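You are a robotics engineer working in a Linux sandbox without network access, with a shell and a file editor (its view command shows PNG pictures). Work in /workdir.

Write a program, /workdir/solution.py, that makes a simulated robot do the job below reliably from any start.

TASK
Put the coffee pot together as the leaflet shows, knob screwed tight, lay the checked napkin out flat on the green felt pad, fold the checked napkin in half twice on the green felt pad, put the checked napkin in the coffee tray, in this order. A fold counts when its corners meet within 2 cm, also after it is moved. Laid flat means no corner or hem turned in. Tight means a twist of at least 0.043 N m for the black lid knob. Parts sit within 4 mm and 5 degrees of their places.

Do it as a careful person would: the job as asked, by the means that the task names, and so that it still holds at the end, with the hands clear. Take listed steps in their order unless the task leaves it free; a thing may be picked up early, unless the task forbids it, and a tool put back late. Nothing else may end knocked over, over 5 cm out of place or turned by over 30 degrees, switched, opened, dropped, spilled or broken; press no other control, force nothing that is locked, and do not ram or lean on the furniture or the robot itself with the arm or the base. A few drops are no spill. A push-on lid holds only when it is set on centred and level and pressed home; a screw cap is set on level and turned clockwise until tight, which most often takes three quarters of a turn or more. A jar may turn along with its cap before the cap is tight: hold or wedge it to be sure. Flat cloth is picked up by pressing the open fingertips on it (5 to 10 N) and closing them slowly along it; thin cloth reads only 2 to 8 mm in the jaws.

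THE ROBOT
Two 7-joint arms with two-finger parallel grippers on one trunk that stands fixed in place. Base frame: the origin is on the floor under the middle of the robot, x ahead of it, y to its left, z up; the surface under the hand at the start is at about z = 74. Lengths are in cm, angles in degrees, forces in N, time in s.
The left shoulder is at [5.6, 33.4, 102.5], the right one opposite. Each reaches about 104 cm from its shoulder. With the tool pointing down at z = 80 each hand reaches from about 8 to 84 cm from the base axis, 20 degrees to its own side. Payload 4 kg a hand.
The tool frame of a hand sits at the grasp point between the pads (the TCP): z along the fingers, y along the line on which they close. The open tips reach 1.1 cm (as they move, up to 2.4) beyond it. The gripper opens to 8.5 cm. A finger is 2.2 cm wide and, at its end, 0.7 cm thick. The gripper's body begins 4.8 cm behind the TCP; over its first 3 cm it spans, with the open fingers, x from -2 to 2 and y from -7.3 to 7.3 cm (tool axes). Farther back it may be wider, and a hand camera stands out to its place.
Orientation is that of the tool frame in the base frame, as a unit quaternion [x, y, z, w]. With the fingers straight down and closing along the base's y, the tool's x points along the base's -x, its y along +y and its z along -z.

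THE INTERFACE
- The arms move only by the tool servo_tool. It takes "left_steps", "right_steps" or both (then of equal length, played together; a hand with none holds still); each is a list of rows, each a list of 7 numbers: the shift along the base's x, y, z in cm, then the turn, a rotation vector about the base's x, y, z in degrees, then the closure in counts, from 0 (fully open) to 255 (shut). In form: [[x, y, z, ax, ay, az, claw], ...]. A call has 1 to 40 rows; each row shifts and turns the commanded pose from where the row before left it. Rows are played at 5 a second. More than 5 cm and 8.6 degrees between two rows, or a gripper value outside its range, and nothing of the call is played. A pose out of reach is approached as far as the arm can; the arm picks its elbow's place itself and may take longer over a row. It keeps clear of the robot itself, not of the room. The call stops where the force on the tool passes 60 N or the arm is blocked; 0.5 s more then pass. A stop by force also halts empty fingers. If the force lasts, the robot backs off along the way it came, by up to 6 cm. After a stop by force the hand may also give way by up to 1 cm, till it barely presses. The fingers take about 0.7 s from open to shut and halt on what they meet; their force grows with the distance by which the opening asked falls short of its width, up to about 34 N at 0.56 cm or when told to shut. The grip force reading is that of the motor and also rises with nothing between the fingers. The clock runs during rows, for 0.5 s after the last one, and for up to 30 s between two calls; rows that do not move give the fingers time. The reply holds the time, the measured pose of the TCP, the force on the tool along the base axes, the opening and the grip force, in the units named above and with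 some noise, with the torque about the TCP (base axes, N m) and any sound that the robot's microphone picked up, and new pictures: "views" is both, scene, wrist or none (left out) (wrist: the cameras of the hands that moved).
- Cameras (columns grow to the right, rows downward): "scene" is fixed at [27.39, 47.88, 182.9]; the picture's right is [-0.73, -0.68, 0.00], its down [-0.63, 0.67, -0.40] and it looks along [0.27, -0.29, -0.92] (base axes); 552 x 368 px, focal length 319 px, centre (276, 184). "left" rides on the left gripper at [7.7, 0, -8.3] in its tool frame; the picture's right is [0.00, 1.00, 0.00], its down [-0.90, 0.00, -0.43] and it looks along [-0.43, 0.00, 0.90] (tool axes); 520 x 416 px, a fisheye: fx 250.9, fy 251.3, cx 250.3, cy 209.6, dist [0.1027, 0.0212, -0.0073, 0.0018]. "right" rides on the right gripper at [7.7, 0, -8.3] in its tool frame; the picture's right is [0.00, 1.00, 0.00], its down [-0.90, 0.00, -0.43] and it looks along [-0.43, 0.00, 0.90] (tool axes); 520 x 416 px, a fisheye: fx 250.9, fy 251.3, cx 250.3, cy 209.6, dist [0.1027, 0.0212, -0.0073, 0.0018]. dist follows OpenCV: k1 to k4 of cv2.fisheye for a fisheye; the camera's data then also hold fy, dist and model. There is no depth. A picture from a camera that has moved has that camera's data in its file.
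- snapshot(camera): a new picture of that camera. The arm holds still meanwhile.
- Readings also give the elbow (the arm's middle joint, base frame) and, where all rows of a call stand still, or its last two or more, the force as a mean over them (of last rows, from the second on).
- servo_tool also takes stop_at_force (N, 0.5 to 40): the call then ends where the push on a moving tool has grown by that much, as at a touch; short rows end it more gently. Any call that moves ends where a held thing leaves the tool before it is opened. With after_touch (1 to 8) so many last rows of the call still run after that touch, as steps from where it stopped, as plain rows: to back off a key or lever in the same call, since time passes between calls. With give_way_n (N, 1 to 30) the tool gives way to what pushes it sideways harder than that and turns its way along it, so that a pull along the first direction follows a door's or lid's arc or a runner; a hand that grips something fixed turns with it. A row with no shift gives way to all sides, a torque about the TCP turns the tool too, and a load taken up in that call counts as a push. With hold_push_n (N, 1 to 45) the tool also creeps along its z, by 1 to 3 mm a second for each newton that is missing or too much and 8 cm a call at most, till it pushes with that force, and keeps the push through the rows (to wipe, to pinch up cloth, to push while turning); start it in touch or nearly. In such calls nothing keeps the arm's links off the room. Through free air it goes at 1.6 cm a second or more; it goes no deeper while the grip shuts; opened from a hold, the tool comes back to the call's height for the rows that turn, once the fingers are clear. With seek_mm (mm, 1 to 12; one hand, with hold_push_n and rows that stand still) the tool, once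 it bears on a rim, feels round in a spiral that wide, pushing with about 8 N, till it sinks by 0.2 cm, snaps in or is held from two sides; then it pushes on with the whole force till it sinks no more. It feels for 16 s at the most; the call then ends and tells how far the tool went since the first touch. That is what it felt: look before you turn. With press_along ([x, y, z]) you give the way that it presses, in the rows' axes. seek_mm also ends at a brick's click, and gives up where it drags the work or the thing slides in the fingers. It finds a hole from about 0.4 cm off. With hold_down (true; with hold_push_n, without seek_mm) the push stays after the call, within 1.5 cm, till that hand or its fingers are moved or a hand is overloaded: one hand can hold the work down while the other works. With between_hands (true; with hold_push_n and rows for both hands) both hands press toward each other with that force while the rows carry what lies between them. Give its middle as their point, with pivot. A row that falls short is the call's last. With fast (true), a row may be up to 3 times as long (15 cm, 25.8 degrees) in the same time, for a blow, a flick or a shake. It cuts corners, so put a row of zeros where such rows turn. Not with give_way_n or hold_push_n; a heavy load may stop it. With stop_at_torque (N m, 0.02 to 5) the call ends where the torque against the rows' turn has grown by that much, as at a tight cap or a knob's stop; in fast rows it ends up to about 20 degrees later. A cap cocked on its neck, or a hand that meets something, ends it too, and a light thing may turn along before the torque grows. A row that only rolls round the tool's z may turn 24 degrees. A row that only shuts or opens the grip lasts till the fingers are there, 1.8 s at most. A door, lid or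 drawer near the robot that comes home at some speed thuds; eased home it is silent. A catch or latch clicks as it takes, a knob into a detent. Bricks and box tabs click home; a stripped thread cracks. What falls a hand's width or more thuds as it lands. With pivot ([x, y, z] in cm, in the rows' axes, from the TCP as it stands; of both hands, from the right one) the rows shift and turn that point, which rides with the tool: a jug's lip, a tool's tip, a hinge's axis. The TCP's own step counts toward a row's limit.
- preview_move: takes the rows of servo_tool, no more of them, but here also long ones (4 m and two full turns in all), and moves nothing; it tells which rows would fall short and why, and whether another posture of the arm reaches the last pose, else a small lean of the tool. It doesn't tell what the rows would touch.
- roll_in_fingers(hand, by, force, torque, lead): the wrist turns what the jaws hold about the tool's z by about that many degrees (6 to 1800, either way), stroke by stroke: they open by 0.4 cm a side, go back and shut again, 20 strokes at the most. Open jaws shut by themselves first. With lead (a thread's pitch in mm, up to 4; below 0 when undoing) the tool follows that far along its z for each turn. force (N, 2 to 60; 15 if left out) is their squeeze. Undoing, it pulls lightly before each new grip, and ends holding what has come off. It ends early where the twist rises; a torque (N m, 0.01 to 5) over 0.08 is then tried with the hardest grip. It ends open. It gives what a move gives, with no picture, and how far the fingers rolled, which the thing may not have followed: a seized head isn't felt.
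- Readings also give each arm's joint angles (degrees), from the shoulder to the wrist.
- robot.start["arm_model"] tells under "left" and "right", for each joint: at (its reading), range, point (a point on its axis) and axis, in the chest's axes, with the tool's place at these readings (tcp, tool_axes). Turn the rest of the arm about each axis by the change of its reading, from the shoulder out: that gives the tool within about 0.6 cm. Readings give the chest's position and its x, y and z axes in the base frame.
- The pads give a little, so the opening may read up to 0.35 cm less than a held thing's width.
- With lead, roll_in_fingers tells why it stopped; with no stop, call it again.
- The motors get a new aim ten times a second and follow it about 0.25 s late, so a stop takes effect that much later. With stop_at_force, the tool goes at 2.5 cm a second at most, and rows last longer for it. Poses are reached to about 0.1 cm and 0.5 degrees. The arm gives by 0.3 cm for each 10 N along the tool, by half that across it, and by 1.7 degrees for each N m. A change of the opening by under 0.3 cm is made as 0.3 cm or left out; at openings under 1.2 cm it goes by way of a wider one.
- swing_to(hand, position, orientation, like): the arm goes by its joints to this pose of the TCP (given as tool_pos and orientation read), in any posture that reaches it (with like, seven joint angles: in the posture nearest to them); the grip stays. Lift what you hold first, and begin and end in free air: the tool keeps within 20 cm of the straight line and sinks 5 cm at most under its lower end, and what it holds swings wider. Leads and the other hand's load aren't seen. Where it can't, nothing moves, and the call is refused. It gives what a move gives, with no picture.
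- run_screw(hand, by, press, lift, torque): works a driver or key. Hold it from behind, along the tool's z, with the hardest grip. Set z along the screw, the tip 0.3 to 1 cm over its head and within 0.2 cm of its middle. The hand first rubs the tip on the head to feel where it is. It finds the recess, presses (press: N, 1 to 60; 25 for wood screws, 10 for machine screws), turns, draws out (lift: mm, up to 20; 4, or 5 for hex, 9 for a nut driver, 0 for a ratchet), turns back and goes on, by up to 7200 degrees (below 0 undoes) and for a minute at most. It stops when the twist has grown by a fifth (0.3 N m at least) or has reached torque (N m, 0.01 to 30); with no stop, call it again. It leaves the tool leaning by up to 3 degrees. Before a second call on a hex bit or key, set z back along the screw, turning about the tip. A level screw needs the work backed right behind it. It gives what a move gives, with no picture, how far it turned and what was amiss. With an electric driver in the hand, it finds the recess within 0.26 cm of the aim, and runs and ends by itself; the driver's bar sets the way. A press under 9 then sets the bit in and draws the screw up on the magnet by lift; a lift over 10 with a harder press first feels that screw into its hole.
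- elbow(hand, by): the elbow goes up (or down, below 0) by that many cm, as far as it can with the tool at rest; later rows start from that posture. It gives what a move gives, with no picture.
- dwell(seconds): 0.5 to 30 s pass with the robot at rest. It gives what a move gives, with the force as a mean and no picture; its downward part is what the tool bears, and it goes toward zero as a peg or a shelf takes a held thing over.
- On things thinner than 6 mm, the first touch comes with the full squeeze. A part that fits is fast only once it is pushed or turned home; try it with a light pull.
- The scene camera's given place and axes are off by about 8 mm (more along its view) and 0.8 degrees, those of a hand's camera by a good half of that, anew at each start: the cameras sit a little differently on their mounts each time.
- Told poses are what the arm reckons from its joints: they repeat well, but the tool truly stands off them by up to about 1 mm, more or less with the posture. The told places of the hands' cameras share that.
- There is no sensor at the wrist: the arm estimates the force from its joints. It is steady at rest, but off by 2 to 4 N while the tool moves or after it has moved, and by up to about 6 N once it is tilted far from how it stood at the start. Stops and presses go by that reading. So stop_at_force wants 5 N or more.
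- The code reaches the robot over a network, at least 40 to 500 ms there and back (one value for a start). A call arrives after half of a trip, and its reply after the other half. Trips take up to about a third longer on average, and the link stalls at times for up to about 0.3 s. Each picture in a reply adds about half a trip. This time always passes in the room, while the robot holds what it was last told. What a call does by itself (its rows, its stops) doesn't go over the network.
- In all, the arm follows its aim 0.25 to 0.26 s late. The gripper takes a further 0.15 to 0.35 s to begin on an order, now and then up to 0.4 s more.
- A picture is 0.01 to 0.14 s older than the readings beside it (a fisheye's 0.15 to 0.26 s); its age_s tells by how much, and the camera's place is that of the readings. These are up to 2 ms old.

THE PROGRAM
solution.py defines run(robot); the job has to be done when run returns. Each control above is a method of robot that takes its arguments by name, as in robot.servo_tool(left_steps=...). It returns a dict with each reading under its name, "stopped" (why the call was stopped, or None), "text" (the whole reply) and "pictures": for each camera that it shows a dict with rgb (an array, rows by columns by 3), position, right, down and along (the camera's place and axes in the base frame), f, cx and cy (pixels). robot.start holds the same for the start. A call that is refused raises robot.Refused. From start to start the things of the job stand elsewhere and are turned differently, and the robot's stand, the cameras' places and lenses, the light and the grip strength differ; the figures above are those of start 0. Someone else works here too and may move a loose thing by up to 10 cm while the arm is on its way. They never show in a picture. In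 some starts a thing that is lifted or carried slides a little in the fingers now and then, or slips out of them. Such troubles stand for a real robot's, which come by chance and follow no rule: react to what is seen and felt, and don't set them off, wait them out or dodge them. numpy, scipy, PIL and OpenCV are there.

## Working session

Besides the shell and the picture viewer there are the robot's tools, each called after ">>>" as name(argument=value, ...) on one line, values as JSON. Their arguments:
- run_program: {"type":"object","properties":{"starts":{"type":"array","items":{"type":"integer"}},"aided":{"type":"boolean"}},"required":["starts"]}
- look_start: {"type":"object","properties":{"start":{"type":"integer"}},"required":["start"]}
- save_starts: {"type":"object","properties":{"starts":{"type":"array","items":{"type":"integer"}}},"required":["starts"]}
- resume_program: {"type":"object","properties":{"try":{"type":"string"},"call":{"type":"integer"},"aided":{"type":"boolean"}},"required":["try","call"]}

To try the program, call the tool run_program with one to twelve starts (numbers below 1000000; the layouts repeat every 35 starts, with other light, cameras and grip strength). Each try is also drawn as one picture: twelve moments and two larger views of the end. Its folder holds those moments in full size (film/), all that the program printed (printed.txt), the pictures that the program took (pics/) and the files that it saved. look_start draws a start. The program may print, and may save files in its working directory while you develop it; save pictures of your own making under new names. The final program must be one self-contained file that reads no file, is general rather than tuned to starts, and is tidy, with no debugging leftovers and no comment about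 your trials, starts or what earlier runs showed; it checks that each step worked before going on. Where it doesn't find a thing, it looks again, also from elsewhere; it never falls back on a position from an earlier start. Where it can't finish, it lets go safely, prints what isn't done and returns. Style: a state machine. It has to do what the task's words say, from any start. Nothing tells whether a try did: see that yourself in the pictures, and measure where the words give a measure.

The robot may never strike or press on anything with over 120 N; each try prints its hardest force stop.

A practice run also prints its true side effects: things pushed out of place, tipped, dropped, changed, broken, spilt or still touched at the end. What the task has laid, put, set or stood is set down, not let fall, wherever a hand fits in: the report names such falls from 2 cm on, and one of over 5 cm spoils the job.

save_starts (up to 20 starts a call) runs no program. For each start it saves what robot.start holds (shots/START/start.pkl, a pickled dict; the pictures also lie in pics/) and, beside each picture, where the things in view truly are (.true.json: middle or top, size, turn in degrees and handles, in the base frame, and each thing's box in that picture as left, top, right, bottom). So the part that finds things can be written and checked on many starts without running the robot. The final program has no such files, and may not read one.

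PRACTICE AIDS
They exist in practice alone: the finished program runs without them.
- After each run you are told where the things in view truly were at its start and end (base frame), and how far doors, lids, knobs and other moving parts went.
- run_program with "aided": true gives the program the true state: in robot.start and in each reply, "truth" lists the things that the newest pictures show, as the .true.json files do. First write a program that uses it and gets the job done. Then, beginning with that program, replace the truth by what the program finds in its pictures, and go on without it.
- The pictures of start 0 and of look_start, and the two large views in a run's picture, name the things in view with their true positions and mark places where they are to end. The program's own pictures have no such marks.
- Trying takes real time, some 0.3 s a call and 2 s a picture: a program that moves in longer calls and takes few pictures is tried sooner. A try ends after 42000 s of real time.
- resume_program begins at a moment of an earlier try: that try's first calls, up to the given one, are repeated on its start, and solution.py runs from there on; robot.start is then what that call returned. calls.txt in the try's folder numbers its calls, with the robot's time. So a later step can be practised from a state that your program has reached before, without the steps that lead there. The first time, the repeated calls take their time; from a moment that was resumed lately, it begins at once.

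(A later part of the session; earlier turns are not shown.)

```bash
cd /workdir; cat src/e_parts.py; cat src/y_run.py; cat dev/t_rm.py; cat dev/x_asm.py; cat dev/x_tk2.py
```

```text
# ---------------------------------------------------------------- the parts of the pot

def paleness(rgb):
    return 0.15 * lightness(rgb) - blueness(rgb)


def darkness(rgb):
    return -0.3 * lightness(rgb)


def coolness(rgb):
    """White enamel and bare metal are less warm than the wood and mostly lighter, but neither blue nor green."""
    return 0.5 * lightness(rgb) - 3 * np.abs(blueness(rgb) - 0.15) - 3 * np.maximum(greenness(rgb) - 0.12, 0)


def greyness(rgb):
    """Marks the least warm part of a patch: the knob with its gleam, but not its shadow."""
    warmth = 0.57 * (rgb[..., 0] + rgb[..., 1]) - rgb[..., 2]
    grey, ground = np.percentile(warmth, [6, 50])
    return np.tanh(2.8 - 6.5 * (warmth - grey) / (ground - grey + 1))


# All parts are round. Each is known by one circle, across which a feature of the colour drops outward.
# A sighting counts from the quality least on.
Ring = namedtuple("Ring", "radius height feature least")
# The jaws, open by gap, take a part at this radius and this deep below its top, and then read width.
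Grasp = namedtuple("Grasp", "radius depth gap width")
# seat is the height of the part's foot over the table once it is in place.
Part = namedtuple("Part", "name radius height seat ring grasp")

POT = Part("pot", 5.5, 12.0, 0.0, Ring(4.2, 12.0, paleness, 0.2), Grasp(4.4, 2.0, 3.0, 0.5))
CHAMBER = Part("filter chamber", 4.6, 8.0, 10.6, Ring(4.12, 8.0, paleness, 0.2), Grasp(4.25, 2.2, 3.0, 0.5))
TAMPER = Part("tamper", 3.3, 5.5, 11.0, Ring(3.3, 0.15, coolness, 0.3), Grasp(0.0, 1.5, 3.2, 1.6))
SIEVE = Part("water sieve", 4.6, 1.9, 17.0, Ring(4.6, 1.9, coolness, 0.3), Grasp(4.0, 1.3, 3.2, 1.1))
LID = Part("lid", 4.6, 3.1, 18.0, Ring(4.6, 1.2, blueness, 0.22), Grasp(0.0, 0.55, 2.5, 0.55))
KNOB = Part("knob", 1.3, 2.3, 20.5, Ring(1.3, 1.6, darkness, 0.17), Grasp(0.0, 1.3, 4.5, 2.55))
# Within the chamber, the tamper shows by its bright head and by the dark gap around its disc.
TAMPER_HEAD = TAMPER._replace(ring=Ring(0.78, 5.5, lightness, 0.3))
TAMPER_DISC = TAMPER._replace(ring=Ring(3.3, 0.15, lightness, 0.25))
# An upturned knob shows its thread.
KNOB_HOLE = KNOB._replace(ring=Ring(0.3, 2.3, darkness, 0.45))
LEAFLET = (CHAMBER, TAMPER, SIEVE, LID, KNOB)
THREAD = 0.3  # how far the knob sinks as it is screwed on
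STROKE = 220  # how far the wrist turns it at a time

# Two parts can come to rest at other tilts than upright. Their profiles list height, radius and whether
# the feature shows from there on.
Figure = namedtuple("Figure", "feature least tilts profile")
FIGURES = {
    CHAMBER: Figure(blueness, 0.7, (60, 92), [(0, 3.8, 1), (1.4, 3.9, 1), (1.41, 4.6, 1), (2.0, 4.45, 1), (5.9, 4.45, 0),
                                              (6.5, 4.45, 1), (7.98, 4.45, 1), (7.99, 4.12, 0), (8.0, 4.12, 0)]),
    KNOB: Figure(greyness, 0.8, (0, 90), [(0, 0.93, 1), (0.4, 0.88, 1), (1.2, 1.27, 1), (1.9, 1.27, 1), (2.3, 0.95, 1)]),
}

Sighting = namedtuple("Sighting", "foot axis quality")


def ring_map(view, chart, ring, foot_z):
    """For each place: how well the ring fits there (up to 1), and how much of it is in sight."""
    rgb, seen = view.colours(at(chart.xy, foot_z + ring.height))
    slope = np.stack(np.gradient(chart.blur(ring.feature(rgb), 0.12), chart.cell), -1)
    slope *= (seen / (norm(slope) + 0.15))[..., None]
    reach = int(ring.radius / chart.cell) + 3
    offsets = chart.cell * (np.moveaxis(np.indices((2 * reach + 1,) * 2), 0, -1) - reach)
    inset = 0.18 if ring.feature is paleness else 0.0  # blurring spreads a thin rim inward
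    band = np.exp(-0.5 * ((norm(offsets) - ring.radius + inset) / 0.12) ** 2)
    band /= band.sum()
    fit = -sum(cv2.filter2D(slope[..., k], -1, band * unit(offsets)[..., k]) for k in range(2))
    return fit, cv2.filter2D(seen.astype(np.float32), -1, band)


def face_fits(view, chart, part, foot_z):
    """For each place: whether what lies within the part's ring has the part's colour (0 to 1)."""
    rgb, _ = view.colours(at(chart.xy, foot_z + part.ring.height))
    blue = chart.blur(blueness(rgb) > 0.17, part.ring.radius / 2)
    if part is LID:
        return np.clip(2 * blue, 0, 1)
    fits = np.clip(1.5 - 2.5 * blue, 0, 1)
    if part is SIEVE:
        brim = np.abs(norm(Chart((0, 0), part.radius, chart.cell).xy) - 4.25) < 0.12  # blue on the bare chamber
        fits *= np.clip(1.4 - 8 * cv2.filter2D(np.float32(blueness(rgb) > 0.12), -1, brim / brim.sum()), 0, 1)
    if part is KNOB:
        light = lightness(rgb)
        fits *= np.clip((chart.blur(light, 2.5) - chart.blur(light, 0.6)) / 0.3, 0, 1)
    return fits


def fit_ring(view, ring, foot):
    """Refines where an upright part stands. Quality is the share of the ring that fits; glare may widen it a little."""
    def misfit(circle, edge):
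        return np.r_[norm(edge - circle[:2]) - circle[2], 0.01 * (circle[:2] - foot[:2])]

    level, outward = foot[2] + ring.height, at(heading(np.arange(0, 360, 4)), 0)
    tolerance = max(0.12, 1.3 * norm(at(foot, level) - view.origin) / view.focal[0])
    circle, bounds = at(foot, ring.radius + 0.05), (at(foot - 2, ring.radius), at(foot + 2, ring.radius + 0.12))
    for reach in (4 * tolerance, 2.5 * tolerance):
        points = at(circle, level) + circle[2] * outward
        pixels, found = falling_edges(view, points, outward, reach, ring.feature, 0.04)
        if found.sum() < 15:
            return Sighting(foot, UP, 0.0)
        edge = view.on_plane(pixels[found], level)[:, :2]
        circle = least_squares(misfit, circle, args=(edge,), bounds=bounds, loss="soft_l1", f_scale=0.03).x
    fitting = np.abs(misfit(circle, edge)[:-2]) < tolerance
    return Sighting(at(circle, foot[2]), UP, fitting.sum() / max(view.colours(points[None])[1].sum(), 30))


def vacant(chart, part, centre, half, others):
    """The places within half of centre where the part is clear of others, given as (part, foot)."""
    apart = [norm(chart.xy - foot[:2]) > other.radius + part.radius - 1 for other, foot in others]
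    return np.all([(np.abs(chart.xy - centre[:2]) <= half).all(-1), *apart], 0)


def find_part(views, part, centre, half, foot_z=TABLE, others=()):
    """The best sighting of the upright part, within half of centre and clear of others."""
    chart = Chart(centre, np.max(half) + part.ring.radius + 1, 0.15)
    total, weights = 0.0, []
    for view in views:
        fit, seen = ring_map(view, chart, part.ring, foot_z)
        steepness = np.clip(-unit(at(chart.xy, foot_z + part.ring.height) - view.origin)[..., 2], 0, 1) ** 2
        total = total + steepness * fit * face_fits(view, chart, part, foot_z)
        weights.append(steepness * seen)
    score = total / np.maximum(sum(weights), 0.6) * vacant(chart, part, centre, half, others)
    sightings = []
    for _ in range(4):
        place, value = chart.peak(score)
        score *= norm(chart.xy - place) > 1
        view = views[np.argmax([chart.read(weight, place) for weight in weights])]
        sighting = fit_ring(view, part.ring, at(place, foot_z))
        sightings.append(sighting._replace(quality=sighting.quality * value))
    return max(sightings, key=lambda sighting: sighting.quality)


def sag_of(view, part, foot):
    """How far below the given place of its foot the part is seen."""
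    ring, sags = part.ring, np.arange(-1.2, 2.0, 0.03)
    outward = at(heading(np.arange(0, 360, 5)), 0)
    centres = foot + (ring.height - sags)[:, None, None] * UP
    (inner, seen), (outer, seen_too) = (view.colours(centres + (ring.radius + out) * outward) for out in (-0.1, 0.1))
    drop = np.tanh((ring.feature(inner) - ring.feature(outer)) / 0.3) * (seen & seen_too)
    return sags[np.argmax(drop.sum(1) / np.maximum((seen & seen_too).sum(1), 15))]


def sketch(view, chart, level, profile, foot, axis):
    """What a part that stands so would look like on a chart of the view at that level."""
    picture = np.zeros(chart.xy.shape[:2], np.float32)
    circle = at(heading(np.arange(0, 360, 15)), 0) @ np.linalg.svd([axis])[2][::-1]
    rings = [view.on_plane(view.project(foot + height * axis + radius * circle), level) for height, radius, _ in profile]
    cells = np.int32(16 * (np.array(rings)[..., 1::-1] - chart.corner[::-1]) / chart.cell)
    heights = np.array(profile)[:, 0]
    for k in np.argsort(-np.abs(heights[1:] + heights[:-1] - 2 * (view.origin - foot) @ axis)):
        cv2.fillConvexPoly(picture, cv2.convexHull(cells[k:k + 2].reshape(-1, 2)), profile[k][2], shift=4)
    return picture


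def find_stance(view, part, near):
    """The best sighting of the part, upright or fallen over, around a place on the ground."""
    figure, level, cell = FIGURES[part], near[2] + part.radius, part.radius / 25
    for _ in range(2):
        patch, places, whole = (Chart(near, half * cell, cell) for half in (40.1, 20.1, 60.2))
        picture = np.float32(figure.feature(view.colours(at(whole.xy, level))[0]))
        sightings = []
        for tilt in figure.tilts:
            for way in range(0, 360, 4) if tilt % 180 else [0]:
                axis = at(heading(tilt)[1] * heading(way), heading(tilt)[0])
                rise = max(radius * heading(tilt)[1] - height * axis[2] for height, radius, _ in figure.profile)
                foot = at(near - part.height / 2 * axis, near[2] + rise)
                template = patch.blur(sketch(view, patch, level, figure.profile, foot, axis), 0.1)
                place, quality = places.peak(cv2.matchTemplate(picture, template, cv2.TM_CCOEFF_NORMED))
                sightings.append(Sighting(foot + at(place - near[:2], 0), axis, quality))
        best = max(sightings, key=lambda sighting: sighting.quality)
        near = at(best.foot + part.height / 2 * best.axis, near[2])
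    note("stance", part.name, near, best.axis, best.quality, np.array([max(s.quality for s in sightings if abs(s.axis[2] - heading(t)[0]) < .01) for t in figure.tilts]), max(s.quality for s in sightings if s.axis @ best.axis < .8))
    return best


def least_blue(views, points):
    """The blueness at the points in the view that shows least of it: only what is really there is blue in all."""
    looks = [view.colours(points) for view in views]
    return np.nan_to_num(np.min([np.where(seen, blueness(rgb), np.inf) for rgb, seen in looks], 0), posinf=0)


def find_blue_body(views, centre, half, others):
    """The likeliest place for the chamber on its side, within half of centre and clear of others."""
    chart = Chart(centre, np.max(half), 0.4)
    blue = chart.blur(least_blue(views, at(chart.xy, TABLE + CHAMBER.radius)) > 0.17, 2)
    return at(chart.peak(blue * vacant(chart, CHAMBER, centre, half, others))[0], TABLE)


def spout_line(views, foot):
    """The direction in which the pot's spout and handle stand out."""
    directions = heading(np.arange(0, 360, 5))
    blue = least_blue(views, at(foot[:2] + directions[:, None] * np.arange(6.5, 9.1, 0.5)[:, None], foot[2] + 9))
    return directions[np.argmax(blue.mean(1).reshape(2, -1).sum(0))]


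# ---------------------------------------------------------------- the job

class Job(Machine):
    """The steps of the task in their order, each done by a machine of its own."""

    patience = 10
    DUTIES = ("putting the coffee pot together", "laying the napkin out flat", "folding the napkin twice",
              "putting the napkin in the tray")

    def __init__(self, rig):
        super().__init__(rig)
        self.done = 0

    @property
    def leeway(self):
        """The folds are judged strictly at first, and a little less so with each new attempt."""
        return 0.035 * (self.visits["spread"] - 1)

    def step(self, machine, following, done):
        """Runs a step's machine. A napkin that has come into disorder is laid out anew."""
        try:
            if not machine.run():
                return self.withdraw
        except Spoilt as spoilt:
            print(spoilt)
            self.done = 1
            return self.spread
        self.done = done
        return following

    # The states.

    def begin(self):
        return self.step(Bearings(self.rig), self.assemble, 0)

    def assemble(self):
        return self.step(Assembly(self.rig), self.spread, 1)

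    def spread(self):
        return self.step(Spreading(self.rig), self.fold, 2)

    def fold(self):
        return self.step(Folding(self.rig, self.leeway, 0), self.fold_again, 2)

    def fold_again(self):
        return self.step(Folding(self.rig, self.leeway, 1), self.stow, 3)

    def stow(self):
        return self.step(Stowing(self.rig, self.leeway), self.withdraw, 4)

    def withdraw(self):
        for arm in self.rig.arms:
            self.park(arm)

    def recover(self):
        self.abandon()
        return self.withdraw


def run(robot):
    job = Job(Rig(robot))
    job.run()
    if job.done < len(job.DUTIES):
        print("Not done: %s." % "; ".join(job.DUTIES[job.done:]))
from lq import *
start=pickle.load(open(glob.glob('/workdir/shots/*/start.pkl')[0],'rb'))
def fake(pad=(63,-4.7)):
    rig=Rig(NS(start=start)); rig.room.pad=Rectangle(np.array(pad),0,np.array([39,38.5])); rig.room.tray=Rectangle(np.array([92.,-37]),0,np.array([22.5,21]))
    return Assembly(rig)
if __name__=='__main__':
  a=fake(); print(a.arm.shoulder,a.arm.upper,a.arm.fore,a.arm.hand,CAMERA_LEAN)
  for part,tilt in ((CHAMBER,92),(CHAMBER,60),(KNOB,90)):
    print(part.name,tilt)
    for xy in ((45,45),(55,45),(65,45),(70,50),(75.7,51),(82,50)):
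        row=[]
        for way in range(0,360,30):
            axis=at(heading(tilt)[1]*heading(way),heading(tilt)[0]); a.stance=Sighting(at(xy,74+part.radius)-part.height/2*axis,axis,1)
            g=a.slanting_approach(part); row.append('%5.1f/%2.0f'%(min(map(a.arm.slack,g[1:])),norm(yaw_and_lean(g[2].axes)[1])))
        print('%4.0f'%xy[0],*row)

def spread(self): keep(self.rig); self.done=4; return None
Job.spread=spread

PICS=0
K={'pad': [[62.929, 10.175], 0.014, [38.888, 38.4]], 'tray': [[82.34, -23.934], -66, [22.5, 21.0]], 'mounts': [[0.489, -0.202, 0.002, 0.021, 0.007, 0.16], [0.241, 0.003, -0.633, 0.154, -0.207, -0.289]]}
def restore(robot):
    rig=Rig(robot); r=rig.room
    r.pad,r.tray=(Rectangle(np.array(K[k][0]),K[k][1],np.array(K[k][2])) for k in('pad','tray')); r.napkin=r.pad.centre
    for a,m in zip(rig.arms,K['mounts']): a.mount=np.array(m)
    c=np.array([72.0,35.4]); r.posts['pot']=[(c,5.5,86.),(c,4.6,94),(c,1.5,97)]+[(c+o*heading(6),1.5,86.) for o in(-8.7,-6.5,6.5,8.7)]
    return rig

CURLED=0.6
def run(robot):
    s=Spreading(restore(robot)); s.patience=16
    def begin():
        s.laid=True; s.visits["smooth"]=2; return s.assess
    s.begin=begin
    _print('spread',s.run(),dict(s.visits)); _print(s.shape.missing.round(1),NAP().round(1).tolist())
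```

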